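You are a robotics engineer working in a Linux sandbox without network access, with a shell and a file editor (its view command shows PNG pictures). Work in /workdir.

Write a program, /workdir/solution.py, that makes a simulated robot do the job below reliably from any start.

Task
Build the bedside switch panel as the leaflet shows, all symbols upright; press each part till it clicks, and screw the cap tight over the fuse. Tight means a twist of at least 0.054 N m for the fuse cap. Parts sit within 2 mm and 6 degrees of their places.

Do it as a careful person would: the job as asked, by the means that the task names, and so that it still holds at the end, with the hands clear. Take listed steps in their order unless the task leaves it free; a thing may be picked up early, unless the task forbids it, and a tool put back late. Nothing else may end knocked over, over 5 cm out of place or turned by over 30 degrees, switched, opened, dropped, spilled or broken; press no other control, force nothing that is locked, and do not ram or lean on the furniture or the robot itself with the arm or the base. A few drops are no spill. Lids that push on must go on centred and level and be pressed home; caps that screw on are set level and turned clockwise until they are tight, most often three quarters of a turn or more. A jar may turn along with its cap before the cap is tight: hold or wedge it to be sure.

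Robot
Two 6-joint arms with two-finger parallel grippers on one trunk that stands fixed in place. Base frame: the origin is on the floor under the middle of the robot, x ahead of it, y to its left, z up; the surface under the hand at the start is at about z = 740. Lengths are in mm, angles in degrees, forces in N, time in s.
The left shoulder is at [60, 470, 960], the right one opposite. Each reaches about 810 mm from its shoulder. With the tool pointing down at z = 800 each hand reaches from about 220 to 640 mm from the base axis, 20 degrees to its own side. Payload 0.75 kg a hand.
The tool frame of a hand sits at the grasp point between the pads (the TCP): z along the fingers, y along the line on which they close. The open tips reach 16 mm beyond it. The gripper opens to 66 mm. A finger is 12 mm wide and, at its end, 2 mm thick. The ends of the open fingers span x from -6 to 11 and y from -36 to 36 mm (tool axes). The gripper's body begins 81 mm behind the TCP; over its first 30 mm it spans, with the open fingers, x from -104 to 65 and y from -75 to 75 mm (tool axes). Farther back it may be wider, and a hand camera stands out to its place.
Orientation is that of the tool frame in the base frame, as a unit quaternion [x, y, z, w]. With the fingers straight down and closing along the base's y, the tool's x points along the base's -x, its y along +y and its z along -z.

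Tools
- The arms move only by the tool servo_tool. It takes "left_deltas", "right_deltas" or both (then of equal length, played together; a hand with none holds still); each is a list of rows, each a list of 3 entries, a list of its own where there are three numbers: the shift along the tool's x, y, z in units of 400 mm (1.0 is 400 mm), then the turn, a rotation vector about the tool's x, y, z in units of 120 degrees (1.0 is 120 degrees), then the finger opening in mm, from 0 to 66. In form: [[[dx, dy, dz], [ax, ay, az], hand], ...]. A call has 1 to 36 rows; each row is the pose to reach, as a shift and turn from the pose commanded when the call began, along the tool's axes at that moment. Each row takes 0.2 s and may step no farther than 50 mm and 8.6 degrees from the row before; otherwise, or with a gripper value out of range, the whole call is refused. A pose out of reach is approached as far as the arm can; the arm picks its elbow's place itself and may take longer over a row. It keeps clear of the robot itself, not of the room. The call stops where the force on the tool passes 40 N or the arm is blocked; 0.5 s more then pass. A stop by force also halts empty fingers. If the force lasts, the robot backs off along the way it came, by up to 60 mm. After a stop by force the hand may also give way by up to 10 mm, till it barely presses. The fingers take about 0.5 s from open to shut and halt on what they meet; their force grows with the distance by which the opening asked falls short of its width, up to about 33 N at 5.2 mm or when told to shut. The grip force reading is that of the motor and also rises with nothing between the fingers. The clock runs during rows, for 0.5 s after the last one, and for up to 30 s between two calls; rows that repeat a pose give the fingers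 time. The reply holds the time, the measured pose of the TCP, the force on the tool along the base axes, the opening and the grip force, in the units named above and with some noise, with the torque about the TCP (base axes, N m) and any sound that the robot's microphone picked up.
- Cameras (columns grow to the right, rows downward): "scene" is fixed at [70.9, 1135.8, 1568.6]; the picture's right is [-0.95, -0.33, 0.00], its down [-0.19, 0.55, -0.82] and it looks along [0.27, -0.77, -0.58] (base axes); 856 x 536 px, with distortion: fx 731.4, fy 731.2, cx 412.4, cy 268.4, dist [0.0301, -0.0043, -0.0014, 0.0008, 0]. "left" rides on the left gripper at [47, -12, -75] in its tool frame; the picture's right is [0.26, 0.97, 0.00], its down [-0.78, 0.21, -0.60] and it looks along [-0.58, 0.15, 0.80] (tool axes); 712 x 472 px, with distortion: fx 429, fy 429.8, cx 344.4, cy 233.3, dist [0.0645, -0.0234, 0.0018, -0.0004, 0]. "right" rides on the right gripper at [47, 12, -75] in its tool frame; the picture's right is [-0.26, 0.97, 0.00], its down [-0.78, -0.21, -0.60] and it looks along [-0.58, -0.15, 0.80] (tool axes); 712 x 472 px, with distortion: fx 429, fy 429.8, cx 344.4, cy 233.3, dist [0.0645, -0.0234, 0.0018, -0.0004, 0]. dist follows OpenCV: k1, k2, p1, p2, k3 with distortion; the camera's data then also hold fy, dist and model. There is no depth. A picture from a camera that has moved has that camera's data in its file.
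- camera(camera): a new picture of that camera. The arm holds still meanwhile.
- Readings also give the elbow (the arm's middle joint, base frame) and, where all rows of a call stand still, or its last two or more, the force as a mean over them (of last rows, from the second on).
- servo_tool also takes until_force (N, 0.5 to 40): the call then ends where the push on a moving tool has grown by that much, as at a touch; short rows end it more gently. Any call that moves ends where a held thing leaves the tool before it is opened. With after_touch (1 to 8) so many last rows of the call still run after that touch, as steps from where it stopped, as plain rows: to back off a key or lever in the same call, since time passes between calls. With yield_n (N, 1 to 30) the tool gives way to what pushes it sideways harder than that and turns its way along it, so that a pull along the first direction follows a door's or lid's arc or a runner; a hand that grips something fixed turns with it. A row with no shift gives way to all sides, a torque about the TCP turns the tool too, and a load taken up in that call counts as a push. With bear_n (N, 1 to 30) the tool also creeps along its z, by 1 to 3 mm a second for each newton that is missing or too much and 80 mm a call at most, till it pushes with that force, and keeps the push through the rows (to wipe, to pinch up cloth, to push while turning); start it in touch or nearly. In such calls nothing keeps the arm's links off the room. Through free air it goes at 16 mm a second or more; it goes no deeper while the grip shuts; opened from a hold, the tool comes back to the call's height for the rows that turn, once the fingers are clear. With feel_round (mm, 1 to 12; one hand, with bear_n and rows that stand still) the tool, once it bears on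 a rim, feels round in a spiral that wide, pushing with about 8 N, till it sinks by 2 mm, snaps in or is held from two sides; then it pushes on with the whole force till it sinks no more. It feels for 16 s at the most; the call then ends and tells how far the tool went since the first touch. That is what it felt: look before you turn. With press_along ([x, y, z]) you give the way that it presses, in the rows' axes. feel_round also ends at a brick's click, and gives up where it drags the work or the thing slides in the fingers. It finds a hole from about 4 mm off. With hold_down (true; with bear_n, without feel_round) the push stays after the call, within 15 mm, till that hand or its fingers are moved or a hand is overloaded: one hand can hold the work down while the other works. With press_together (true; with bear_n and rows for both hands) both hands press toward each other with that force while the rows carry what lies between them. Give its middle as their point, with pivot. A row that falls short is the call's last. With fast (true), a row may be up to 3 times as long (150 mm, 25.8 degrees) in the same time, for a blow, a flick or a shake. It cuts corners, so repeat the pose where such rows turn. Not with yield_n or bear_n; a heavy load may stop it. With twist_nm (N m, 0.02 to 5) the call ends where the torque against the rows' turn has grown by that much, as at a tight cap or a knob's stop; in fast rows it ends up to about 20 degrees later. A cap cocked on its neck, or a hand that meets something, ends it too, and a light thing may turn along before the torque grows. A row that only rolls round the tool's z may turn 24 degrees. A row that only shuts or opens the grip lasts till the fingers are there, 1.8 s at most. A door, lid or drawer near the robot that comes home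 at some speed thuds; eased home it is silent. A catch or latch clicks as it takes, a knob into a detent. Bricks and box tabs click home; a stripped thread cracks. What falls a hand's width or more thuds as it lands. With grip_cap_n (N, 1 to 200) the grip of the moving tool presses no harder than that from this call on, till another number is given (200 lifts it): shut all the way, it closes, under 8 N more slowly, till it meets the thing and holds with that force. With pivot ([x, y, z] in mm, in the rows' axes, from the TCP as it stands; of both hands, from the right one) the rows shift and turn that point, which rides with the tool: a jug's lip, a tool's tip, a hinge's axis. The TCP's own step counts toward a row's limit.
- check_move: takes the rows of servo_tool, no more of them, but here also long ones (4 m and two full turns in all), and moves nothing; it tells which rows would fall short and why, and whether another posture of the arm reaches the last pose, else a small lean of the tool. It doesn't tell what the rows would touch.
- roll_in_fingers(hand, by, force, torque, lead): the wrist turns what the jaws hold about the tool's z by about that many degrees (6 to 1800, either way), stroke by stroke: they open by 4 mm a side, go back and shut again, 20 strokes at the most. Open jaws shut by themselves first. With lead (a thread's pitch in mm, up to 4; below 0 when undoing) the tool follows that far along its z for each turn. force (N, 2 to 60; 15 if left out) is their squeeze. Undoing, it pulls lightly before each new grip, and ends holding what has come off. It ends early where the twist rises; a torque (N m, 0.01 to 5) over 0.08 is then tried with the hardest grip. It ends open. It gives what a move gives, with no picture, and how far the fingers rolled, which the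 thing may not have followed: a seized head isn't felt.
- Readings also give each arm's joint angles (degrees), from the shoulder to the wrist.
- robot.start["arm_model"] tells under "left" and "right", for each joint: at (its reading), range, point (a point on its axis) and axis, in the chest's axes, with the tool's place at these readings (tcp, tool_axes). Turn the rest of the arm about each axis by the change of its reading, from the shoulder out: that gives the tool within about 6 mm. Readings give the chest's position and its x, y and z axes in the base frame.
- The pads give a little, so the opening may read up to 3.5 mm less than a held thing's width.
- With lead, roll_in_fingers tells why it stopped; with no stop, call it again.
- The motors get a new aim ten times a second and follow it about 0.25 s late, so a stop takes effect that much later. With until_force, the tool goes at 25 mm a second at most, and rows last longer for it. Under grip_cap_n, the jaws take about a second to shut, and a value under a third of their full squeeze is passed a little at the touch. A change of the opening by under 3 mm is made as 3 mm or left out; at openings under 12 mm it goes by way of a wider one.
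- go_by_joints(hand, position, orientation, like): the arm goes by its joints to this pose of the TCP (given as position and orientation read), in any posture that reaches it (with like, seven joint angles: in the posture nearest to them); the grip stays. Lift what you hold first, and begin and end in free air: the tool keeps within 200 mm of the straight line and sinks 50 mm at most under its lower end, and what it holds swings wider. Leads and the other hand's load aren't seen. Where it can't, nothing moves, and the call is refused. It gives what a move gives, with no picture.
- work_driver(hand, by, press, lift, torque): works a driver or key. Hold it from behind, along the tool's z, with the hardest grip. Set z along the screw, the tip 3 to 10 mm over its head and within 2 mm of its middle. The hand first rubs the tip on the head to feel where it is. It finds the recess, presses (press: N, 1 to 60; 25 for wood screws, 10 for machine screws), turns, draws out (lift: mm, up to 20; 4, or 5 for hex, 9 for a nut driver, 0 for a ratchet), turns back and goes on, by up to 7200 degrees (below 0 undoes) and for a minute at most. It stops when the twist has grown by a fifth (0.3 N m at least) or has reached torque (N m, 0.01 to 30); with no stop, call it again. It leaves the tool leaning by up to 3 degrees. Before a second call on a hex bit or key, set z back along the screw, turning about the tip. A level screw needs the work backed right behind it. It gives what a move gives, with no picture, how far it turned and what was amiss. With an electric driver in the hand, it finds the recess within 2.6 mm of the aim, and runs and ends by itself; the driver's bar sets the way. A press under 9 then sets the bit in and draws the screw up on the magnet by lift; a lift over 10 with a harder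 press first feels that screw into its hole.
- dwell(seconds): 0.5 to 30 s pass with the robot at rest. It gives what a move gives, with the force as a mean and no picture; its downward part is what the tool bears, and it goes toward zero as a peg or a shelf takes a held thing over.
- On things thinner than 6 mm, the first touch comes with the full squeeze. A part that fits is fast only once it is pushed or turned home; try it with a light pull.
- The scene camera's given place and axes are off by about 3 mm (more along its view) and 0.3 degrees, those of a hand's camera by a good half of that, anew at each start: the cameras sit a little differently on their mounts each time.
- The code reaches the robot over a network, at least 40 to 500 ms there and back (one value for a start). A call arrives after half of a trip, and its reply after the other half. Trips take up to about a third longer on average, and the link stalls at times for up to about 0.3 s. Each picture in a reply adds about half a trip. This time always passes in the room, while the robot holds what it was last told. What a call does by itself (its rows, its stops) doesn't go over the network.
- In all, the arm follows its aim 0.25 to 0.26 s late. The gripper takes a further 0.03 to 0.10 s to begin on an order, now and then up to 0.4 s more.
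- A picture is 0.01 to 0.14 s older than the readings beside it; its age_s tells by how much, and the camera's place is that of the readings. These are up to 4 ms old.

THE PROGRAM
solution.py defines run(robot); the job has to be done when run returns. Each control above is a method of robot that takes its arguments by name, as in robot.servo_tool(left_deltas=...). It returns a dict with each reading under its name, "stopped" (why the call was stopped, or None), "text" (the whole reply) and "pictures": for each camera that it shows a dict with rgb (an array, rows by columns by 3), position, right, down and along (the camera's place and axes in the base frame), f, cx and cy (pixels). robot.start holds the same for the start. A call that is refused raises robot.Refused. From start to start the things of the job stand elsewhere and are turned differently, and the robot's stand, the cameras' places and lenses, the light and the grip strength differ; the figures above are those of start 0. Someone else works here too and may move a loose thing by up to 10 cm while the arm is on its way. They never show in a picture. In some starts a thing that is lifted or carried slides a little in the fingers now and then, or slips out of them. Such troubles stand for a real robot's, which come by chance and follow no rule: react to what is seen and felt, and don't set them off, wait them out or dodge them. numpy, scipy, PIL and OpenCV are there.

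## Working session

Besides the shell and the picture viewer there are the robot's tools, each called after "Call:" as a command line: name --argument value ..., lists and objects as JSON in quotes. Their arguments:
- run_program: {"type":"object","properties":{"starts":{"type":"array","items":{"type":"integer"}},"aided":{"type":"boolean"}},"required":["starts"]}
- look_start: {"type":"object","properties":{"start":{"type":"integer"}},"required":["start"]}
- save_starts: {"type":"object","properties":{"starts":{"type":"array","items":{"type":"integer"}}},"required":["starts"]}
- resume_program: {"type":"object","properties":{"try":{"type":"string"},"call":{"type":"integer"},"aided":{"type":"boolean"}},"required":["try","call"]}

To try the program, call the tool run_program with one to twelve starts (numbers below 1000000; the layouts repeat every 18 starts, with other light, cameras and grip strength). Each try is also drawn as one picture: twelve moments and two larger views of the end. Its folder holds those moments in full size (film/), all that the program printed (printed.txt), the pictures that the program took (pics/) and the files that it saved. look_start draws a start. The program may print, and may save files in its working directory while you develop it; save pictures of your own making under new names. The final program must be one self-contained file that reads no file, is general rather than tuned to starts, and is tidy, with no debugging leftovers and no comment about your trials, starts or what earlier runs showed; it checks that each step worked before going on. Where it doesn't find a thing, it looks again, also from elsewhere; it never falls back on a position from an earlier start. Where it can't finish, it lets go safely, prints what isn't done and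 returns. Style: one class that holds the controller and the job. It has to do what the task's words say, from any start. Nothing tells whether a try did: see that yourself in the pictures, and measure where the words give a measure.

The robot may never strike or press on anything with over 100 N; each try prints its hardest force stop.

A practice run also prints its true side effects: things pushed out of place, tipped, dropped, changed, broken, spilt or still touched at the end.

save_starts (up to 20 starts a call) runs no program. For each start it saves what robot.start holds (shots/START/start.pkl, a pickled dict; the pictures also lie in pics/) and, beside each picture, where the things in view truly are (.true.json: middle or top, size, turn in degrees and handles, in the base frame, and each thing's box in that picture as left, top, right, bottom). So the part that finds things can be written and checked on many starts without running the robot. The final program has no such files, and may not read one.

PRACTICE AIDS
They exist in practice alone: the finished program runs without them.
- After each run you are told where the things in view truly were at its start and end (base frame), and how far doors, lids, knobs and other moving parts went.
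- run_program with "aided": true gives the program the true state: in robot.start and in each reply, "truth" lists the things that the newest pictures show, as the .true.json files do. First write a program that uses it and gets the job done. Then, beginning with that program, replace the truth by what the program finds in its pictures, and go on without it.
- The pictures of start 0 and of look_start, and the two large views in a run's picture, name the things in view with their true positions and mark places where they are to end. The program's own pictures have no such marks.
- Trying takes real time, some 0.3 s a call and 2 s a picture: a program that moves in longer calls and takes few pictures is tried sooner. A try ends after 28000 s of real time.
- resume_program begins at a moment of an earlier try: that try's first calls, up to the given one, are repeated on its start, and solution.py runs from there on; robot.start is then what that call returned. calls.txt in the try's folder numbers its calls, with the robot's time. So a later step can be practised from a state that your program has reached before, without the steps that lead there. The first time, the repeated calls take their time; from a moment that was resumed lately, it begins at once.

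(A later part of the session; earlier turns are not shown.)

```bash
cd /workdir && wc -l src/*.py && cat src/a_geometry.py src/b_shapes.py src/c_optics.py src/d_0init.py
```

```text
  175 src/a_geometry.py
  217 src/b_shapes.py
  117 src/c_optics.py
   22 src/d_0init.py
  133 src/d_motion.py
   57 src/e_look.py
   57 src/f_fit.py
   46 src/g_calibrate.py
  113 src/h_search.py
   45 src/i_map.py
   94 src/j_plan.py
  146 src/k_handle.py
  136 src/l_job.py
 1358 total
"""Builds the bedside switch panel with two arms and their hand cameras."""
import re
from functools import cache
from itertools import product
from types import SimpleNamespace as Record

import cv2
import numpy as np
from numpy.linalg import inv, norm
from scipy import ndimage
from scipy.optimize import least_squares
from scipy.spatial import ConvexHull
from scipy.spatial.transform import Rotation

# ---------------------------------------------------------------- geometry (mm, degrees, N)

TABLE = 740.0
X, Y, Z = np.eye(3)


def shift(x=0.0, y=0.0, z=0.0):
    """Translation as a 4 x 4 pose; arrays give a stack of poses."""
    offset = np.stack(np.broadcast_arrays(x, y, z), -1)
    pose = np.tile(np.eye(4), offset.shape[:-1] + (1, 1))
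    pose[..., :3, 3] = offset
    return pose


def turn(axis, angle):
    """Rotation about 'x', 'y' or 'z' as a 4 x 4 pose; arrays give a stack of poses."""
    i, j = {'x': (1, 2), 'y': (2, 0), 'z': (0, 1)}[axis]
    angle = np.radians(angle)
    pose = np.tile(np.eye(4), np.shape(angle) + (1, 1))
    pose[..., i, i] = pose[..., j, j] = np.cos(angle)
    pose[..., j, i] = np.sin(angle)
    pose[..., i, j] = -np.sin(angle)
    return pose


def from_vector(vector):
    """Pose from a shift and a rotation vector."""
    pose = shift(*vector[:3])
    pose[:3, :3] = Rotation.from_rotvec(vector[3:], degrees=True).as_matrix()
    return pose


def to_vector(pose):
    spin = Rotation.from_matrix(pose[..., :3, :3]).as_rotvec(degrees=True)
    return np.concatenate([pose[..., :3, 3], spin], -1)


def apply(pose, points):
    return points @ np.swapaxes(pose[..., :3, :3], -1, -2) + pose[..., None, :3, 3]


def between(first, second, share):
    """The pose that lies this share of the straight way from one pose to another."""
    return first @ from_vector(to_vector(inv(first) @ second) * share)


def apart(first, second):
    """Distance and angle between two poses."""
    step = to_vector(inv(first) @ second)
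    return norm(step[..., :3], axis=-1), norm(step[..., 3:], axis=-1)


def line(first, second, step, swing=7.0):
    """Poses on the straight way from one pose to another, no more than a step and a swing apart."""
    distance, angle = apart(first, second)
    count = int(max(distance / step, angle / swing)) + 1
    return np.array([between(first, second, (k + 1) / count) for k in range(count)])


def heading(pose):
    return np.degrees(np.arctan2(pose[..., 1, 0], pose[..., 0, 0]))


def wrap(angle):
    return (angle + 180) % 360 - 180


def unit(vectors):
    return vectors / (norm(vectors, axis=-1, keepdims=True) + 1e-9)


# ---------------------------------------------------------------- the arms

SIDE = {'left': 1, 'right': -1}
UPPER_ARM, FOREARM, WRIST, TIP = (60.0, 0.0, 300.0), 300.0, 199.8, 16.0
JOINT_RANGE = np.array([[-110, -60, 22, -135, 12, -170], [110, 66, 172, 135, 121, 170]])
ERROR_SPREAD = np.array([1, 0.7, 0.7, 3, 3, 3, 0.1, 10, 6, 3, 2, 2, 2, 0.2, 0.2, 0.2])
JOINT_GIVE = np.array([0.2, 0.23, 0.22, 0.4, 0.4, 0.4])  # degrees per N m


def shoulder(hand):
    return np.array([60.0, 470.0 * SIDE[hand], 960.0])


def link_poses(hand, q):
    """Poses of the six joints and of the tool for joint angles q."""
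    s, q = -SIDE[hand], np.moveaxis(q, -1, 0)
    steps = [shift(*shoulder(hand)) @ turn('z', s * q[0]), turn('y', q[1]),
             shift(*UPPER_ARM) @ turn('y', q[2] - 90), shift(FOREARM) @ turn('x', s * q[3]),
             turn('y', q[4]), turn('x', s * q[5]), turn('y', 90) @ shift(z=WRIST)]
    for k in range(1, 7):
        steps[k] = steps[k - 1] @ steps[k]
    return steps


def forward(hand, q):
    return link_poses(hand, q)[-1]


def inverse(hand, pose):
    """Joint angles for a tool pose (elbow up, wrist bent down); NaN where it is too far."""
    s = -SIDE[hand]
    wrist = pose[..., :3, 3] - WRIST * pose[..., :3, 2] - shoulder(hand)
    span, upper, crank = norm(wrist, axis=-1), norm(UPPER_ARM), np.arctan2(UPPER_ARM[0], UPPER_ARM[2])
    with np.errstate(invalid='ignore'):
        lift = np.arccos((upper ** 2 + span ** 2 - FOREARM ** 2) / (2 * upper * span))
        bend = np.arccos((upper ** 2 + FOREARM ** 2 - span ** 2) / (2 * upper * FOREARM))
    q1 = np.degrees(np.arctan2(wrist[..., 1], wrist[..., 0]))
    q2 = 90 - np.degrees(np.arcsin(wrist[..., 2] / span) + lift + crank)
    q3 = 180 - np.degrees(bend - crank)
    rest = turn('y', 90 - q2 - q3) @ turn('z', -q1) @ pose @ turn('y', -90)
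    q4 = np.degrees(np.arctan2(rest[..., 1, 0], -rest[..., 2, 0]))
    q5 = np.degrees(np.arccos(np.clip(rest[..., 0, 0], -1, 1)))
    q6 = np.degrees(np.arctan2(rest[..., 0, 1], rest[..., 0, 2]))
    return np.stack([s * q1, q2, q3, s * q4, q5, s * q6], -1)


def levers(hand, q):
    """Joint torques (N m) for each newton on the fingertips, 6 x 3."""
    links = link_poses(hand, q)
    tip = links[6][:3, 3] + TIP * links[6][:3, 2]
    s = -SIDE[hand]
    axes = [s * Z, Y, Y, s * X, Y, s * X]
    return np.array([np.cross(link[:3, :3] @ axis, tip - link[:3, 3]) for link, axis in zip(links, axes)]) / 1000


def weight_torques(q):
    """Rough torques (N m) of the arm's own weight at the shoulder and the elbow."""
    upper, fore = np.radians(q[..., 1]), np.radians(q[..., 1] + q[..., 2] - 90)
    hand = np.cos(fore) * np.cos(np.radians(q[..., 4])) \
        - np.sin(fore) * np.sin(np.radians(q[..., 4])) * np.cos(np.radians(q[..., 3]))
    elbow = 4.4 * np.cos(fore) + 0.75 * hand
    return elbow + 7.9 * np.sin(upper) + 1.6 * np.cos(upper), elbow


def joint_lag(q):
    """Middle and half width of the band in which an aim leaves a joint standing at q."""
    at_shoulder, at_elbow = weight_torques(q)
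    return (np.array([0, -0.128 * at_shoulder, -0.07 * at_elbow, 0, -0.13, 0]),
            np.array([0.16, 0.3 + 0.055 * abs(at_shoulder), 0.36, 0.15, 0.21, 0.18]))


def true_tool(hand, errors, q):
    """Where the tool truly is at the read angles q. errors: joint zeros, elbow sag, shoulder shift."""
    q = q + errors[:6]
    q[..., 2] += errors[6] * (weight_torques(q)[1] - 4)
    return shift(*errors[7:10]) @ forward(hand, q)


def read_angles(hand, errors, pose):
    """The joint readings at which the tool truly has this pose."""
    q = inverse(hand, shift(*-errors[7:10]) @ pose)
    q[..., 2] -= errors[6] * (weight_torques(q)[1] - 4)
    return q - errors[:6]


def tool_at(tip, bearing, lean=0.0):
    """Tool pose with its fingertips at a point and its camera toward a bearing; lean lowers the camera."""
    return shift(*np.moveaxis(np.asarray(tip, float), -1, 0)) @ turn('z', bearing) @ turn('x', 180) \
        @ turn('y', -np.asarray(lean)) @ shift(z=-TIP)

# ---------------------------------------------------------------- shapes: unions of convex solids


def outline(width, length, corner=0.0, at=(0, 0)):
    """Corners of a rectangle, cut off by this much."""
    return [(at[0] + sx * (width / 2 - dx), at[1] + sy * (length / 2 - dy))
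            for sx in (-1, 1) for sy in (-1, 1) for dx, dy in {(corner, 0), (0, corner)}]


def circle(radius, at=(0, 0)):
    angle = np.arange(12) * np.pi / 6
    return np.add(at, 1.02 * radius * np.c_[np.cos(angle), np.sin(angle)])


def prism(points, *levels):
    return np.array([(x, y, z) for x, y in points for z in levels], float)


def box(x, y, z):
    return prism([(a, b) for a in x for b in y], *z)


def walls(width, length, corner, inner_x, inner_y, z):
    """Four solids round a rectangular hole."""
    outer = outline(width, length, corner)
    ends = [[p for p in outer if p[0] * s > 0] + [(s * inner_x, -length / 2), (s * inner_x, length / 2)]
            for s in (-1, 1)]
    return [prism(end, *z) for end in ends] + \
           [box((-inner_x, inner_x), (s * inner_y, s * length / 2), z) for s in (-1, 1)]


def make_shape(*groups, step=2.5):
    """A shape from (colour, solid, ...) groups: its planes, its corners and points along its edges."""
    solids = [(colour, solid) for colour, *members in groups for solid in members]
    planes, edges = np.tile([0, 0, 1e-6, -1.0], (len(solids), 14, 1)), []
    for k, (_, corners) in enumerate(solids):
        hull = ConvexHull(corners)
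        own = hull.equations[np.unique(hull.equations.round(3), axis=0, return_index=True)[1]]
        planes[k, :len(own)] = own
        for i, j in zip(*np.nonzero(hull.neighbors > np.arange(len(hull.simplices))[:, None])):
            first, second = hull.equations[[i, hull.neighbors[i, j]], :3]
            start, end = corners[np.delete(hull.simplices[i], j)]
            if first @ second < 0.999 and norm(end - start) > 1.2:
                count = max(1, int(norm(end - start) / step))
                edges += [(start + (end - start) * (n + 0.5) / count, (end - start) / norm(end - start), first, second)
                          for n in range(count)]
    points, along, first, second = np.moveaxis(np.array(edges), 1, 0)
    filled = sum(depth_in(planes, points + 0.2 * (a * first + b * second)) > 0.001 for a, b in ((1, -1), (-1, 1), (1, 1)))
    keep = filled % 2 == 0  # an outer or an inner edge, not a mere joint between two solids
    corners = np.vstack([solid for _, solid in solids])
    return Record(solids=solids, planes=planes, corners=corners, middle=(corners.min(0) + corners.max(0)) / 2,
                  radius=norm(np.ptp(corners, axis=0)) / 2, points=points[keep], along=along[keep],
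                  faces=np.stack([first, second], 1)[keep])


def depth_in(planes, points):
    """How deep the points lie in the solids; below zero about how far outside."""
    return -(points @ planes[:, :, :3].reshape(-1, 3).T + planes[:, :, 3].ravel()) \
        .reshape(len(points), len(planes), -1).max(2).min(1)


def cast(planes, origins, ways, shrink=0.0):
    """How far each ray runs till it enters each solid (inf if it does not)."""
    height = np.einsum('spk,nk->nsp', planes[..., :3], origins) + planes[..., 3] + shrink
    rate = np.einsum('spk,nk->nsp', planes[..., :3], ways) + 1e-9
    enter = np.where(rate < 0, -height / rate, 0).max(2)
    leave = np.where(rate > 0, -height / rate, np.inf).min(2)
    return np.where(enter < leave, enter, np.inf)


PITCH, ROW, FACE = 22.5, 35.0, 30.8


def module_shape(width, colour, *extra):
    body = np.vstack([prism(outline(width - 6.3, 36.2), 0), prism(outline(width - 2.5, 40), 2.5, 21)])
    return make_shape(('dark', body), (colour, prism(outline(width, 44.8), 21, FACE)), *extra)


def switch_shape(colour):
    rocker = np.vstack([prism(outline(19.7, 41.8), FACE), box((-9.85, 9.85), [-20.9], [FACE + 3.9]),
                        box((-9.85, 9.85), [20.9], [FACE + 0.7])])
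    return module_shape(21.8, colour, (colour, rocker))


def frame_shape():
    z = (5, 10.6)
    bars = [box((s * (x - 1), s * (x + 1)), (s * 14.5, s * 55.5), z) for s in (-1, 1) for x in (-45, -22.5, 0, 22.5)]
    arrow = prism([(-12, -58.5), (12, -58.5), (0, -72)], 10.6, 10.9)
    return make_shape(('slate', *walls(198, 148, 3, 66.5, 55.5, z), box((-66.5, 66.5), (-14.5, 14.5), z), *bars),
                      ('yellow', arrow), step=6)


def cover_shape():
    return make_shape(('gold', *walls(206, 156, 4, 68.5, 58.25, (4, 9.6)), box((-68.5, 68.5), (-11.75, 11.75), (4, 9.6)),
                       *walls(206, 156, 4, 99, 75, (0, 4))), step=6)


def base_shape():
    gland = apply(shift(0, -74, 31) @ turn('x', 90), prism(circle(11), 0, 13))
    return make_shape(('brown', prism(outline(216, 172, 2), 0, 15.5)), ('black', gland),
                      ('cream', *walls(198, 148, 3, 95, 70, (15.5, 52)), box((-95, 95), (-70, 70), (15.5, 19))), step=6)


SHAPES = {
    'base': base_shape(), 'frame': frame_shape(), 'cover': cover_shape(),
    'block': make_shape(('wood', prism(outline(64, 112), 0, 10)), step=5),
    'light': switch_shape('white'), 'lamp': switch_shape('grey'), 'cooling': switch_shape('blue'),
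    'privacy': switch_shape('red'), 'housekeeping': switch_shape('green'),
    'charger': module_shape(21.8, 'sooty'), 'socket': module_shape(44.5, 'white'),
    'holder': module_shape(21.8, 'yellow', ('yellow', prism(circle(5.5), FACE, 36))),
    'regulator': module_shape(44.5, 'white', ('white', prism(circle(3), FACE, 42))),
    'knob': make_shape(('steel', prism(circle(12), 0, 15))),
    'cap': make_shape(('black', prism(circle(9), 0, 19))),
    'fuse': make_shape(('steel', prism(circle(2.5), 0, 25))),
}

NARROW = ('light', 'lamp', 'cooling', 'privacy', 'housekeeping', 'charger', 'holder')
WIDE, ROUND, PLATES = ('socket', 'regulator'), ('knob', 'cap', 'fuse'), ('frame', 'cover')
MODULES, FLOORS = NARROW + WIDE, PLATES + ('block',)


def new_thing(kind, seat=None, pose=None):
    """pose: where it is believed to be; checked: seen from near by; known: its face has been read."""
    return Record(kind=kind, shape=SHAPES[kind], seat=seat, pose=pose, checked=False, known=False, fallen=False,
                  fitted=False)


def centre(thing):
    return apply(thing.pose, thing.shape.middle)[0]


def resting(shape, tilt):
    """The pose in which a shape, tilted so, lies on a level top, centred over the origin."""
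    return shift(*-apply(tilt, shape.middle)[0, :2], -apply(tilt, shape.corners)[:, 2].min()) @ tilt


def rests(thing, odd=False):
    """The ways in which a thing may be lying; odd adds those after a fall."""
    tilts = [np.eye(4)]
    if thing.kind in NARROW + ('knob', 'cap') or odd and thing.kind in WIDE + ROUND:
        tilts.append(turn('y', -90 if thing.kind in ROUND else -86))
    if odd and thing.kind in MODULES:
        tilts += [turn('x', 86), turn('x', 180)]
    if thing.kind == 'knob':
        tilts.append(turn('y', -35))
    return [resting(thing.shape, tilt) for tilt in tilts]


def top_view(shape, pose, xs, ys):
    """Height and solid number of a shape's top over a grid; the height is -inf beside it."""
    origins = np.stack(np.meshgrid(xs, ys, [2000.0], indexing='ij'), -1).reshape(-1, 3)
    hits = cast(shape.planes, apply(inv(pose), origins), np.tile(-pose[2, :3], (len(origins), 1)))
    return (2000 - hits.min(1)).reshape(len(xs), -1), hits.argmin(1).reshape(len(xs), -1)


def overlap(first, second):
    """Whether two things would share their room."""
    return any(depth_in(b.shape.planes, apply(inv(b.pose) @ a.pose, (a.shape.middle + a.shape.corners) / 2)).max() > 0
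               for a, b in ((first, second), (second, first)))


def inside(point, thing, margin):
    """Whether a point lies over the outline of a level thing."""
    return (abs(apply(inv(thing.pose), point)[0, :2]) < thing.shape.corners[:, :2].max(0) + margin).all()


def grips(kind):
    """Ways to hold a part: the tool's pose on it, the width between the fingers, and whether it can be fitted so."""
    ways = []
    if kind == 'base':
        for side, along, bearing, lean in product(range(4), (-58, -35, 35, 58), (0, 180), (0, -18, 18, 33)):
            ways.append((turn('z', 90 * side) @ tool_at([along, (-72, -97)[side % 2], 38], bearing, lean), 4, False))
    elif kind in PLATES:
        depth, width = (4.5, 29) if kind == 'frame' else (5.8, 23.5)
        for along, bearing, lean in product((-33.75, -11.25, 11.25, 33.75), (0, 180), (0, -12, 12, -24, 24)):
            ways.append((tool_at([along, 0, depth], bearing, lean) @ shift(x=-2.5), width, abs(lean) < 20))
    elif kind in MODULES:
        for spin, tilt, bearing in product((0, 90), (0, 10, 20, 30, 41, 46, 65, 86, 110, 135, 180), (0, 180)):
            for sign in (1, -1)[:1 + (0 < tilt < 180)]:
                height, beyond = (26 + tilt / 12, 2) if tilt <= 30 else (26, 3 if tilt % 90 < 60 else 5)
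                pose = shift(z=height) @ turn('z', spin) @ turn('y', sign * tilt) @ tool_at(-beyond * Z, bearing)
                ways.append((pose, 21.8 if spin and kind in NARROW else 44.8, not spin and tilt <= 30))
    else:
        width, _, length = np.ptp(SHAPES[kind].corners, axis=0) / [1.02, 1, 1]
        height, steepest = {'knob': (8.5, 25), 'cap': (11, 0), 'fuse': (21, 15)}[kind]
        for spin, tilt, beyond in product(range(0, 360, 30), (0, 12, 25, 45, 68, 90, 135, 180), (4, 1.5)):
            for sign in (1, -1)[:1 + (0 < tilt < 180)]:
                pose = shift(z=height) @ turn('z', spin) @ turn('y', sign * tilt) @ tool_at(-beyond * Z, 0)
                ways.append((pose, width, tilt <= steepest and beyond > 2))
        for bearing in (90, 270):
            ways.append((shift(z=length / 2) @ turn('y', 90) @ tool_at(-Z, bearing), length, False))
    poses, widths, fits = map(np.array, zip(*ways))
    return Record(poses=poses, widths=widths, fits=fits)


# ---------------------------------------------------------------- the leaflet


def slot(column, row, above=0.0):
    return shift((column - 2.5) * PITCH, row * ROW, 36.6 + above)


LEAFLET = [('frame', shift(z=47)), ('light', slot(0, 1)), ('light', slot(1, 1)), ('lamp', slot(2, 1)),
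           ('cooling', slot(3, 1)), ('regulator', slot(4.5, 1)), ('socket', slot(0.5, -1)), ('charger', slot(2, -1)),
           ('privacy', slot(3, -1)), ('housekeeping', slot(4, -1)), ('holder', slot(5, -1)), ('cover', shift(z=53.6)),
           ('fuse', slot(5, -1, 18)), ('cap', slot(5, -1, 31)), ('knob', slot(4.5, 1, 31.5))]

# What tells a part and which way is up: how its marks stand out in tone, their radius, and their places.
DARKER, LIGHTER, YELLOWER = -Z, Z, -Y
MARKS = {'light': (YELLOWER, 3, [(0, 7.8, 32.4)]), 'lamp': (DARKER, 3, [(0, 10, 32.4)]),
         'cooling': (LIGHTER, 3, [(0, 7.3, 32.4)]), 'privacy': (LIGHTER, 5.5, [(0, 7.5, 32.4)]),
         'housekeeping': (LIGHTER, 5, [(0, 7.5, 32.4)]), 'charger': (LIGHTER, 3, [(0, 11.5, FACE)]),
         'holder': (DARKER, 2.5, [(0, -15.5, FACE)]),
         'socket': (DARKER, 2.2, [(0, 12.5, FACE), (-9.6, -9, FACE), (9.6, -9, FACE)]),
         'regulator': (DARKER, 1.5, [(0, 17.9, FACE), (13.7, 11.5, FACE), (17.6, -3.1, FACE)]),
         'knob': (DARKER, 2.5, [(0, 0, 0)]), 'cap': (DARKER, 3.5, [(0, 0, 0)])}

# ---------------------------------------------------------------- pictures

FINGER = [np.array([(-7, 0, 20), (10, 0, 20), (-7, 4, 20), (10, 4, 20), (-20, 0, -55), (26, 0, -42), (-20, 22, -55),
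                    (26, 22, -40)]),
          np.array([(x, y, z) for x, z in ((10, -45), (28, -42), (35, -52), (33, -62), (15, -62)) for y in (0, 26)])]
# Against the mat: log of red over green, of blue over green, range of log brightness, share that glare may wash out.
TONES = {'mat': (0, 0, -0.7, 0.4, 0), 'dark': (0.16, 0.14, -0.7, 0, 0), 'sooty': (0.16, 0.14, -1.5, 0, 0),
         'black': (0.17, 0.12, -1.8, -0.4, 0), 'slate': (0.13, 0.16, -0.1, 0.4, 0), 'grey': (0.16, 0.14, 0.15, 0.55, 0),
         'steel': (0.17, 0.08, 0, 0.7, 0), 'white': (0.21, 0.05, 0.45, 1.5, 0.7), 'cream': (0.22, 0.02, 0, 1.5, 0.7),
         'gold': (0.48, -0.54, -0.6, 0.2, 0.2),
         'wood': (0.45, -0.29, -0.2, 0.5, 0.2), 'brown': (0.64, -0.27, -1, 0, 0.2), 'red': (1.5, 0, -0.6, 0.4, 0.7),
         'yellow': (0.37, -1.45, 0, 0.8, 0.7), 'green': (-0.78, -0.47, -0.5, 0.2, 0.6), 'blue': (-0.55, 0.62, -0.3, 0.5, 0.6)}
FLAT, HELD, FREE = np.array([[20, 20, 0.01, 0.01, 0.01, 20], [2, 2, 2, 5, 5, 5], [20] * 6])


def project(picture, camera, points):
    image = apply(inv(camera), points) @ picture.lens.T
    return image[..., :2] / np.maximum(image[..., 2:], 1)


def sample(image, pixels):
    pixels = np.float32(np.clip(pixels, -99, 9999))
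    return cv2.remap(image, pixels[..., 0], pixels[..., 1], cv2.INTER_LINEAR)


def shows(picture, pixels):
    return sample(picture.mask, pixels[None])[0] > 0.9


def blur(image, sigma):
    return cv2.GaussianBlur(image, (0, 0), sigma)


def given_camera(shot):
    pose = shift(*shot['position'])
    pose[:3, :3] = Rotation.from_matrix(np.transpose([shot['right'], shot['down'], shot['along']])).as_matrix()
    return pose


def tones(rgb):
    """Hue and brightness of each pixel against those of the green mat near it."""
    red, green, blue = np.moveaxis(np.log(blur(rgb, 0.8) + 6), -1, 0)
    tone = np.dstack([red - green, blue - green, (red + green + blue) / 3])
    few = tone[4::8, 4::8]
    greenish = (abs(few[..., 0] + few[..., 1] + 0.32) < 0.13) & (abs(few[..., 0] - few[..., 1] + 0.07) < 0.25)
    usual = np.median(np.vstack([few[greenish & (few[..., 2] > 3.7)], [(-0.19, -0.12, 4.65)] * 20]), 0)
    weight = np.float32(likeness(few - usual, 'mat'))[..., None]
    near = (blur((few - usual) * weight, 10) / (blur(weight, 10)[..., None] + 0.05))
    return np.float32(tone - usual - cv2.resize(near, tone.shape[1::-1]))


def likeness(tone, colour, shade=0.0):
    """From 0 to 1: how well tones suit a colour; shade allows for darker faces."""
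    red, blue, low, high, wash = TONES[colour]
    gap, fade = tone[..., :2] - np.float32([red, blue]), np.float32([0.17 - red, 0.1 - blue])
    if wash:
        gap = (gap - np.clip(gap @ fade / (fade @ fade), 0, wash)[..., None] * fade) / (1 + wash)
    excess = tone[..., 2] - np.clip(tone[..., 2], low - shade, high)
    return np.exp(-200 * (gap[..., 0] ** 2 + gap[..., 1] ** 2) - 35 * excess ** 2)


def square(point, reach):
    return point[0] - reach, point[0] + reach, point[1] - reach, point[1] + reach


# ---------------------------------------------------------------- the work area

AREA = (255, 690, -620, 600)
MAP_X, MAP_Y = np.arange(100, 900, 2.5), np.arange(-800, 800, 2.5)
SURVEY = [(340, 0), (570, 10), (590, 180), (340, 130), (340, 260), (590, 350), (340, 390), (340, 520), (580, 510)]
FINGER_POINTS = np.array([(x, y, z) for z, xs, ys in ((16, (-3, 2.5, 8), (0, 3)), (6, (-6, 2.5, 11), (0, 6)),
                                                      (-6, (-9, 3, 15), (0, 9)), (-22, (-13, 3, 19), (0, 14)))
                          for x in xs for y in ys], float)
BODY_POINTS = np.array([(x, y, -81) for x in (-104, -70, -36, 0, 33, 65) for y in (-75, -38, 0, 38, 75)]
                       + [(x, y, -45) for x in (-20, 35) for y in (-56, -30, 30, 56)], float)


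def cells(points):
    """Indices of points in a map of the work area."""
    return tuple(np.clip(np.round((points[..., k] - axis[0]) / 2.5).astype(int), 0, len(axis) - 1)
                 for k, axis in enumerate((MAP_X, MAP_Y)))


def stamp(things):
    """Map of the heights of these things."""
    heights = np.zeros((len(MAP_X), len(MAP_Y)), np.float32)
    solids = [apply(thing.pose, solid) for thing in things for _, solid in thing.shape.solids]
    for corners in sorted(solids, key=lambda corners: corners[:, 2].max()):
        cv2.fillConvexPoly(heights, cv2.convexHull(np.int32(cells(corners)[::-1]).T.copy()), corners[:, 2].max() - TABLE)
    return heights


def spread(heights, reach):
    size = 2 * round(reach / 2.5) + 1
    return cv2.dilate(heights, cv2.getStructuringElement(cv2.MORPH_ELLIPSE, (size, size)))


def lowest(poses, points, heights):
    """How far the lowest of some points that ride on each pose stays above a map."""
    places = apply(poses, points)
    return (places[..., 2] - TABLE - heights[cells(places)]).min(-1)


def finger_points(opening):
    points = FINGER_POINTS + opening / 2 * Y
    return np.vstack([points, points * [1, -1, 1]])


def foot_points(shape):
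    """Points all over the box round a shape."""
    return np.array(list(product(*(np.linspace(low, high, int((high - low) / 20) + 2)
                                   for low, high in zip(shape.corners.min(0), shape.corners.max(0))))))


class Setback(Exception):
    """A step that didn't work out."""


class PanelBuilder:
    """Controller and job."""

    def __init__(self, robot):
        self.robot, self.heard, self.random = robot, [], np.random.default_rng(0)
        self.arms = {hand: Record(errors=np.zeros(16), opening=66.0, held=None, parked=False) for hand in SIDE}
        self.note(robot.start)
        for hand, arm in self.arms.items():
            arm.mount = inv(arm.read) @ given_camera(robot.start['pictures'][hand])
            self.lose_aim(hand)
        self.panel, self.block = new_thing('base'), new_thing('block')
        self.parts = [new_thing(kind, seat) for kind, seat in LEAFLET]
        self.things = [self.panel, self.block, *self.parts]
        self.clutter = stamp([]) + 80  # how high unknown things may stand
        self.mat = stamp([]) > 0  # where things may be put down
        self.surveyed = self.moored = False
        self.berth = None  # where the panel is to go, till it is there

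    def part(self, kind):
        return next(thing for thing in self.things if thing.kind == kind)
```

```bash
cd /workdir && cat src/d_motion.py src/e_look.py src/f_fit.py src/g_calibrate.py src/h_search.py
```

```text
    # ------------------------------------------------------------ moving

    def note(self, reply):
        """Takes in the readings of a reply."""
        self.reply = reply
        self.heard += re.findall(r'heard: (.*)', reply['text'])
        for hand, arm in self.arms.items():
            pose = shift(*reply[hand + '_position'])
            pose[:3, :3] = Rotation.from_quat(reply[hand + '_orientation']).as_matrix()
            arm.read, arm.q = pose, inverse(hand, pose)
            arm.width, arm.force = reply[hand + '_gripper_width'], np.array(reply[hand + '_contact_force'])

    def tool(self, hand):
        arm = self.arms[hand]
        return true_tool(hand, arm.errors, arm.q)

    def angles(self, hand, pose):
        return read_angles(hand, self.arms[hand].errors, pose)

    def send(self, hand, aims, opening=None, **options):
        """Plays aims (poses as the robot reads them) in rows that it accepts. False if it was stopped."""
        arm = self.arms[hand]
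        arm.opening = arm.opening if opening is None else float(opening)
        poses = []
        for last, aim in zip([arm.aim] + aims, aims):
            poses += list(line(last, aim, 48, 8.3))
        while poses:
            now, poses = poses[:36], poses[36:]
            steps = to_vector(inv(arm.aim) @ np.array(now))
            rows = [[(step[:3] / 400).tolist(), (step[3:] / 120).tolist(), arm.opening] for step in steps]
            self.note(self.robot.servo_tool(**{hand + '_deltas': rows}, **options))
            arm.aim = now[-1]
            halted = self.reply['stopped'] or 'out of reach' in self.reply['text']
            if halted:
                self.lose_aim(hand)
            if arm.held and arm.width < 0.6 * arm.hold - 0.5:
                arm.held.pose, arm.held.fallen, arm.held = self.tool(hand) @ inv(arm.grip), True, None
                raise Setback('it slipped out of the fingers')
            if halted:
                return False
        return True

    def lose_aim(self, hand):
        """After a stop the robot's aim is about where the arm stands; the next moves will tell better."""
        arm = self.arms[hand]
        arm.aim, arm.doubt = arm.read, 1.0

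    def follow(self, hand, path, opening=None, push=0.0, **options):
        """Moves through joint angles, leading each joint by its lag and by what a downward push bends it."""
        arm = self.arms[hand]
        aims, before, q = [], arm.q, arm.q
        for goal in path:
            sag, band = joint_lag(goal)
            way = np.clip((goal - q) / 0.12, -1, 1)
            bend = JOINT_GIVE * (levers(hand, goal) @ (-push * Z)) if push else 0
            aims.append(forward(hand, goal + sag + band * way + bend))
            q = goal
        if not self.send(hand, aims, opening, **options):
            return False
        if not push:
            aim = inverse(hand, arm.aim)
            expected = np.clip(before, aim - sag - band, aim - sag + band) if len(path) == 1 else q
            arm.aim = forward(hand, aim + arm.doubt * (arm.q - expected))
            arm.doubt = max(0.3, arm.doubt * 0.65)
        return True

    def slide(self, hand, pose, opening=None, step=25, **options):
        """Moves the tool straight to a true pose."""
        path = self.angles(hand, line(self.tool(hand), pose, step))
        if np.isnan(path).any():
            raise Setback('that is out of reach')
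        return self.follow(hand, path, opening, **options)

    def travel(self, hand, pose, opening=None):
        """Takes the tool to a true pose, over all that stands between, and no higher than need be."""
        arm, start = self.arms[hand], self.tool(hand)
        other = next(name for name in SIDE if name != hand)
        if not self.arms[other].parked:
            self.park(other)
        arm.parked, heights = False, self.terrain(arm.held).wide
        points = [BODY_POINTS, finger_points(arm.width), finger_points(arm.opening if opening is None else opening)]
        points = np.vstack(points + ([apply(inv(arm.grip), foot_points(arm.held.shape))] if arm.held else []))
        mid = between(start, pose, 0.5)[:3, 3]
        inward = tool_at(shoulder(hand) + 400 * unit((mid - shoulder(hand)) * [1, 1, 0]) - 60 * Z, 180)
        for via, level in product(([], [inward]), TABLE + np.arange(0, 200, 15)):
            stops = [shift(z=max(0, level - end[2, 3])) @ end for end in [start, *via, pose]]
            way = np.vstack([self.sweep(hand, *pair) for pair in zip(stops, stops[1:])])
            if (self.room(hand, way) > -4).all() and lowest(way, points, heights).min() > 4:
                break
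        else:
            raise Setback('there is no free way')
        path = [line(start, stops[0], 20), way, line(stops[-1], pose, 15)]
        path = [leg for leg, last in zip(path, (start, None, stops[-1])) if last is None or apart(last, leg[-1])[0] > 1]
        if not self.follow(hand, self.angles(hand, np.vstack(path)), opening):
            raise Setback('the arm was stopped on its way')

    def sweep(self, hand, start, goal):
        """Poses from one to another with all joints turning evenly and the height changing evenly."""
        ends, errors = self.angles(hand, np.array([start, goal])), self.arms[hand].errors
        if np.isnan(ends).any():
            return goal[None] * np.nan
        way = forward(hand, np.linspace(*ends, 21))
        distance, angle = apart(way[:-1], way[1:])
        count = int(20 * max(distance.max() / 36, angle.max() / 7.6)) + 2
        way = true_tool(hand, errors, np.linspace(*ends, count))
        way[:, 2, 3] = np.linspace(start[2, 3], goal[2, 3], count)
        return way[1:]

    def park(self, hand):
        """Takes a hand out of the way of the other."""
        self.arms[hand].parked = True
        others = [(arm, arm.parked) for arm in self.arms.values()]
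        for arm, _ in others:
            arm.parked = True
        self.travel(hand, tool_at([330, SIDE[hand] * 520, 980], 180), 66)
        for arm, parked in others:
            arm.parked = parked

    def settle(self, hand, pose, within=1.0, tries=4, **options):
        """Slides to a pose and corrects till the fingertips are that near it."""
        for _ in range(tries):
            if not self.slide(hand, pose, **options):
                return False
            miss = (self.tool(hand) - pose) @ [0, 0, TIP, 1]
            if norm(miss[:3] * [1, 1, 0.7]) < within:
                break
        return True

    def fingers(self, hand, opening, **options):
        """Sets the fingers and waits for them."""
        self.send(hand, [self.arms[hand].aim] * 3, opening, **options)
        return self.arms[hand].width

    # ------------------------------------------------------------ pictures

    def camera(self, picture):
        """True pose of the camera that took a picture."""
        if picture.hand not in self.arms:
            return picture.given
        arm = self.arms[picture.hand]
        return true_tool(picture.hand, arm.errors, picture.q) @ arm.mount @ from_vector(arm.errors[10:])

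    def snap(self, hand):
        return self.develop(hand, self.robot.camera(camera=hand)['pictures'][hand])

    def develop(self, hand, shot):
        """A picture freed of distortion, with a mask of what the fingers leave to be seen."""
        lens = np.array([[shot['f'], 0, shot['cx']], [0, shot['fy'], shot['cy']], [0, 0, 1]])
        rgb = cv2.undistort(np.float32(shot['rgb']) + 1, lens, np.array(shot['dist']))
        tone = tones(rgb)
        picture = Record(hand=hand, lens=lens, rgb=blur(rgb, 0.6), tone=tone, given=given_camera(shot))
        picture.likes = cache(lambda colour: cv2.dilate(likeness(tone, colour), np.ones((3, 3))))
        mask = np.float32(rgb[..., 0] > 0.99)
        if hand in self.arms:
            arm = self.arms[hand]
            picture.q = inverse(hand, picture.given @ inv(arm.mount))
            for solid, side in product(FINGER, (-1, 1)):
                corners = project(picture, arm.mount @ from_vector(arm.errors[10:]),
                                  (solid + (arm.width / 2 - 1.5) * Y) * [1, side, 1])
                cv2.fillConvexPoly(mask, cv2.convexHull(np.int32(corners)), 0)
        picture.mask = cv2.erode(mask, np.ones((9, 9)), borderValue=0)
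        return picture

    def look(self, hand, point, distance, bearing=None, lean=-10):
        """A picture of a point from about this distance, bearing and lean; None if the arm can't take one."""
        arm = self.arms[hand]
        bearings, leans = (grid.ravel() for grid in np.meshgrid(np.arange(0, 360, 15), np.arange(-30, 31, 10)))
        sight = apply(arm.mount, np.array([0, -0.25, 0.97]) * distance)[0]
        poses = tool_at(point, bearings, leans) @ shift(*(TIP * Z - sight))
        cost = self.effort(hand, poses, 66, self.terrain(), 20) + abs(leans - lean) / 30
        cost += abs(self.angles(hand, poses) - arm.q).sum(-1) / 300 if bearing is None \
            else abs(wrap(bearings - bearing)) / 40
        if not np.isfinite(cost).any():
            return None
        self.travel(hand, poses[np.nanargmin(cost)], 66)
        return self.snap(hand)

    def survey(self, hand, skew=0):
        """Pictures of a hand's half of the table."""
        side = SIDE[hand]
        pictures = [self.look(hand, [x, side * y, TABLE], 340, 180 + side * (skew - (470 - y) / 12)) for x, y in SURVEY]
        return [picture for picture in pictures if picture]

    def views(self, hand, point, distance, turns):
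        """Pictures of a point from several sides, given as turns from the way that the arm comes, and leans."""
        way = shoulder(hand) - point
        pictures = [self.look(hand, point, distance, np.degrees(np.arctan2(way[1], way[0])) + angle, lean)
                    for angle, lean in turns]
        return [picture for picture in pictures if picture]

    # ------------------------------------------------------------ fitting shapes to edges

    def seen_edges(self, picture, camera, thing, pose, others):
        """Indices of the edge points of a thing that nothing known hides from the camera."""
        shape = thing.shape
        ways = unit((inv(pose) @ camera)[:3, 3] - shape.points)
        facing = np.einsum('nfk,nk->nf', shape.faces, ways) > 0.03
        rounded = (shape.faces[:, 0] * shape.faces[:, 1]).sum(-1) > 0.6
        index = np.nonzero((~rounded | (facing[:, 0] != facing[:, 1]))
                           & shows(picture, project(picture, camera, apply(pose, shape.points))))[0]
        for planes, place in [(shape.planes, pose)] + [(other.shape.planes, other.pose) for other in others]:
            move = inv(place) @ pose
            hits = cast(planes, apply(move, shape.points[index]), ways[index] @ move[:3, :3].T, 0.15)
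            index = index[np.isinf(hits).all(1)]
        return index

    def match_edges(self, picture, camera, shape, pose, index, reach):
        """For edge points: how a small move of the thing shifts each across its edge, how far off the picture has
        that edge (pixels), and how distinct it is there."""
        points = apply(pose, shape.points[index])
        at = project(picture, camera, points)
        along = unit(project(picture, camera, points + 0.1 * shape.along[index] @ pose[:3, :3].T) - at)
        across = along @ [[0, 1], [-1, 0]]
        rates = np.stack([((project(picture, camera, points + 0.01 * axis) - at) * across).sum(-1) / 0.01
                          for axis in (X, Y, Z)], -1)
        rates = np.c_[rates, np.radians(np.cross(points - pose[:3, 3], rates))]
        steps = np.arange(-int(2.5 * reach) - 3, int(2.5 * reach) + 3.1, 0.5)
        profile = sum(sample(picture.rgb, at[:, None] + steps[:, None] * across[:, None] + k * along[:, None])
                      for k in (-2, 0, 2)) / 3
        slope = norm(profile[:, 2:] - profile[:, :-2], axis=-1)
        low, peak, high, steps = slope[:, :-2], slope[:, 1:-1], slope[:, 2:], steps[2:-2]
        merit = (peak > low) * (peak >= high) * peak / (peak + 8) * np.exp(-0.3 * (steps / reach) ** 2)
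        best = np.arange(len(at)), merit.argmax(1)
        low, peak, high = low[best], peak[best], high[best]
        offset = steps[best[1]] + np.clip(0.25 * (low - high) / np.minimum(low - 2 * peak + high, -1e-6), -1, 1)
        return rates, offset, (merit[best] > 0) * peak ** 2 / (peak ** 2 + 36)

    def fit(self, thing, pictures, freedom=FLAT, pose=None, others=(), reach=5.0):
        """Shifts and turns a thing's shape onto its edges in pictures. freedom: the spread allowed along and about
        x, y and z. Gives the pose, the share of edges met, their number and the fit's stiffness."""
        pose = start = thing.pose if pose is None else pose
        cameras, stiff = [self.camera(picture) for picture in pictures], np.diag(1 / np.square(freedom))
        for count, reach in enumerate(np.geomspace(reach, 1, 9)):
            if count in (0, 5):
                seen = [self.seen_edges(p, c, thing, pose, others) for p, c in zip(pictures, cameras)]
            parts = [self.match_edges(p, c, thing.shape, pose, index, reach)
                     for p, c, index in zip(pictures, cameras, seen) if len(index)]
            if not parts:
                return Record(pose=start, share=0.0, count=0, stiff=stiff)
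            rates, offset, weight = (np.concatenate(part) for part in zip(*parts))
            gone = np.r_[pose[:3, 3] - start[:3, 3], to_vector(pose @ inv(start))[3:]]
            step = np.zeros(6)
            for _ in range(4):
                pull = rates.T * weight / (1 + ((offset - rates @ step) / (0.6 * reach)) ** 2) / (2 * reach ** 2)
                step = np.linalg.solve(pull @ rates + stiff, pull @ offset - stiff @ gone)
            pose = shift(*pose[:3, 3]) @ from_vector(step) @ shift(*-pose[:3, 3]) @ pose
        return Record(pose=pose, share=(weight * (abs(offset) < 1.2)).mean(), count=len(weight), stiff=pull @ rates)
    # ------------------------------------------------------------ calibration

    def sight(self, picture, thing, pose):
        """How a big part lies before a camera, if its edges show that well."""
        fit = self.fit(thing, [picture], FREE, pose, reach=7)
        fit = self.fit(thing, [picture], FREE, fit.pose, reach=2.5)
        if fit.share < 0.5 or fit.count < 0.2 * len(thing.shape.points):
            return []
        spread = 4 * inv(fit.stiff + 1e-3 * np.eye(6)) + np.diag([0.3] * 3 + [0.07] * 3) ** 2
        return [Record(picture=picture, thing=thing, seen=inv(self.camera(picture)) @ fit.pose,
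                       weight=inv(np.linalg.cholesky(spread)), share=fit.share)]

    def calibrate(self, sightings):
        """Sets the arms' errors and the big parts' places so that the sightings agree. Gives each one's misfit."""
        things = list({sighting.thing.kind: sighting.thing for sighting in sightings}.values())

        def misfits(values):
            for arm, errors in zip(self.arms.values(), values[:32].reshape(2, 16)):
                arm.errors = errors * ERROR_SPREAD
            for thing, (x, y, yaw) in zip(things, values[32:].reshape(-1, 3)):
                thing.pose = shift(x, y, TABLE) @ turn('z', yaw)
            seen = np.array([self.camera(s.picture) @ s.seen for s in sightings])
            held = np.array([s.thing.pose for s in sightings])
            gaps = np.c_[(seen - held)[:, :3, 3], to_vector(seen @ inv(held))[:, 3:]]
            gaps = np.einsum('nij,nj->ni', [s.weight for s in sightings], gaps)
            sizes = norm(gaps, axis=1, keepdims=True) + 1e-6
            return np.r_[(gaps * np.sqrt(np.log1p((sizes / limit) ** 2)) * limit / sizes).ravel(), values[:32]]

        values = np.concatenate([arm.errors / ERROR_SPREAD for arm in self.arms.values()]
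                                + [[*thing.pose[:2, 3], heading(thing.pose)] for thing in things])
        for limit in (30, 4):
            values = least_squares(misfits, values, method='lm', ftol=1e-3).x
        return norm(misfits(values)[:-32].reshape(-1, 6), axis=1)

    def calibrate_by(self, pictures, things, rough):
        """Calibrates on the big parts in these pictures; rough if the cameras may still be degrees off."""
        sightings = []
        for picture, thing in product(pictures, things):
            if len(self.seen_edges(picture, self.camera(picture), thing, thing.pose, [])) > 0.2 * len(thing.shape.points):
                poses = [pose for _, pose in self.search(thing, [picture], square(thing.pose[:2, 3], 50),
                                                         yaws=heading(thing.pose) + np.arange(-9, 10, 3))[:1]] \
                    if rough else [thing.pose]
                sightings += self.sight(picture, thing, poses[0]) if poses else []
        misfits = self.calibrate(sightings)
        return [sighting for sighting, misfit in zip(sightings, misfits) if misfit < 4], len(sightings)

    # ------------------------------------------------------------ finding things by their colours

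    def flatten(self, picture, image, xs, ys, height):
        """An image that belongs to a picture, as it falls on a level grid."""
        grid = np.array([[0, xs[1] - xs[0], xs[0]], [ys[1] - ys[0], 0, ys[0]], [0, 0, TABLE + height], [0, 0, 1]])
        return cv2.warpPerspective(image, picture.lens @ inv(self.camera(picture))[:3] @ grid, (len(ys), len(xs)),
                                   flags=cv2.INTER_LINEAR | cv2.WARP_INVERSE_MAP)

    def covered(self, picture, things):
        """Mask of the pixels that these things cover."""
        mask, camera = np.zeros_like(picture.mask), self.camera(picture)
        for thing in things:
            corners = apply(thing.pose, thing.shape.corners)
            if apply(inv(camera), corners)[:, 2].min() > 10:
                cv2.fillConvexPoly(mask, cv2.convexHull(np.int32(project(picture, camera, corners))), 1)
        return mask

    def search(self, thing, pictures, region, others=(), odd=False, yaws=None):
        """Likely poses of a part in a region (x from, x to, y from, y to) as (score, pose), best first."""
        kind, shape = thing.kind, thing.shape
        step = np.clip(shape.radius / 10, 1.2, 4)
        half = int((shape.radius + 10) / step)
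        span = np.arange(-half, half + 1) * step
        xs, ys = (np.arange(low + span[0], high - span[0], step) for low, high in (region[:2], region[2:]))
        pictures = [p for p in pictures if self.flatten(p, p.mask, xs[::4], ys[::4], 0).any()]
        masks = [p.mask * (1 - self.covered(p, [o for o in others if o.kind not in FLOORS])) for p in pictures]
        floors = [self.covered(p, [o for o in others if o.kind in FLOORS]) for p in pictures]

        @cache
        def layer(colour, height):
            total, seen = np.full((2, len(xs), len(ys)), 0.01, np.float32) * np.float32([0.3, 1])[:, None, None]
            for picture, mask, floor in zip(pictures, masks, floors):
                likes = picture.likes(colour)
                if colour == 'mat' and floor.any():
                    likes = np.maximum(likes, floor * np.max([picture.likes(c) for c in ('gold', 'wood', 'slate')], 0))
                total += self.flatten(picture, mask * likes, xs, ys, height)
                seen += self.flatten(picture, mask, xs, ys, height)
            return total / seen

        def share(group, angle):
            spin = cv2.getRotationMatrix2D((half, half), float(angle), 1)
            return sum(cv2.filter2D(image, -1, cv2.warpAffine(np.float32(spots), spin, spots.shape))
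                       for spots, image in group)[half:-half, half:-half]

        found = []
        for rest, lift in product(rests(thing, odd), (0, 10) if kind in ROUND or odd and kind in MODULES else (0,)):
            heights, solids = top_view(shape, rest, span, span)
            colours, levels = np.array([colour for colour, _ in shape.solids])[solids], np.round(heights / 5) * 5 + lift
            ring = abs(ndimage.distance_transform_edt(heights < 0) * step - 6) < 3.5
            groups = [[(ring / ring.sum(), np.maximum(layer('mat', lift), layer('mat', levels.max())))]]
            for colour in set(colours[heights > 0]):
                own = (colours == colour) & (heights > 0)
                spots = [own & (levels == level) for level in set(levels[own])]
                spots = [spot for spot in spots if spot.sum() > 0.15 * own.sum()]
                groups.append([(spot / np.sum(spots), layer(colour, levels[spot][0])) for spot in spots])
            angles = np.arange(0, 360, 4 if shape.radius > 50 else 10) if yaws is None else yaws
            angles = angles[:1] if kind in ROUND and rest[2, 2] > 0.99 else angles
            scores = np.array([np.prod([share(group, angle) + 0.15 for group in groups], 0) for angle in angles])
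            best = scores.max(0) ** (1 / len(groups)) - 0.15
            for i, j in zip(*np.nonzero((best > 0.33) & (best == ndimage.maximum_filter(best, half)))):
                place = shift(xs[half + i], ys[half + j], TABLE + lift) @ turn('z', angles[scores[:, i, j].argmax()])
                trial = Record(shape=shape, pose=place @ rest)
                borne = not lift or any(other.kind in FLOORS and inside(place[:3, 3], other, 5) for other in others)
                if borne and not any(overlap(trial, other) for other in others):
                    found.append((best[i, j], trial.pose))
        return sorted(found, key=lambda item: -item[0])

    def others(self, thing, pose=None):
        """The other loose things whose places are known; with a pose, only those near it."""
        return [other for other in self.things if other is not thing and other.pose is not None and not other.fitted
                and (pose is None or norm(centre(other) - pose[:3, 3]) < 40 + thing.shape.radius + other.shape.radius)]

    def find(self, thing, pictures, region, odd=False):
        """Gives a thing the pose that colours and edges speak for most. False if none is good enough."""
        trials = []
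        for score, pose in self.search(thing, pictures, region, self.others(thing), odd)[:5]:
            fit = self.fit(thing, pictures, FLAT, pose, self.others(thing, pose))
            if fit.count > 10 and fit.share > 0.4:
                trials.append((score + fit.share, fit.pose))
        if trials:
            thing.pose, thing.known = max(trials, key=lambda trial: trial[0])[1], False
        return bool(trials)

    def read_face(self, thing, picture):
        """Tells by its marks which part a thing is and which way round it lies, if the picture shows that."""
        camera, readings = self.camera(picture), []
        alike = next(group for group in (NARROW, WIDE, [thing.kind]) if thing.kind in group)
        flips = [shift(*thing.shape.middle) @ turn('y', angle) @ shift(*-thing.shape.middle) for angle in (0, 180)] \
            if thing.kind in ROUND else turn('z', np.arange(0, 360, 90 if thing.kind in WIDE else 180))
        for twin, pose in product([part for part in self.parts if part.kind in alike and not part.fitted],
                                  thing.pose @ np.array(flips)):
            way, size, places = MARKS[twin.kind]
            places, outward = np.array(places), -1 if thing.kind in ROUND else 1
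            disc = prism([*circle(0.45 * size), *circle(0.85 * size)], 0)
            face = prism([*circle(5.5), *circle(7.5)], 0) if thing.kind in ROUND \
                else box(np.linspace(-7, 7, 5), np.linspace(-18, 18, 13), places[:1, 2])
            pixels = [project(picture, camera, apply(pose, points)) for points in (face, np.vstack(places[:, None] + disc))]
            if outward * unit(camera[:3, 3] - pose[:3, 3]) @ pose[:3, 2] > 0.3 and shows(picture, pixels[1]).all():
                plain = np.median(sample(picture.tone, pixels[0][None])[0, shows(picture, pixels[0])], 0)
                stand_out = (sample(picture.tone, pixels[1][None])[0].mean(0) - plain) @ way
                colour = twin.shape.solids[-1][0]
                suits = likeness(np.r_[plain[:2] * [1, 1], TONES[colour][3]], colour) > 0.03
                readings.append((stand_out * suits + 1e-6 * (twin is thing), twin, pose))
        if not readings:
            return
        value, twin, pose = max(readings, key=lambda reading: reading[0])
        if thing.kind in ROUND:
            thing.pose, thing.known = pose if value > 0.2 else pose @ flips[1], True
        elif len(readings) > 1 and value > max(0.05, 2 * max(v for v, t, p in readings if t.kind == twin.kind
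                                                            and not np.allclose(p, pose))):
            thing.pose, thing.known, thing.checked = twin.pose, twin.known, twin.checked
            twin.pose, twin.known, twin.checked = pose, True, True
```

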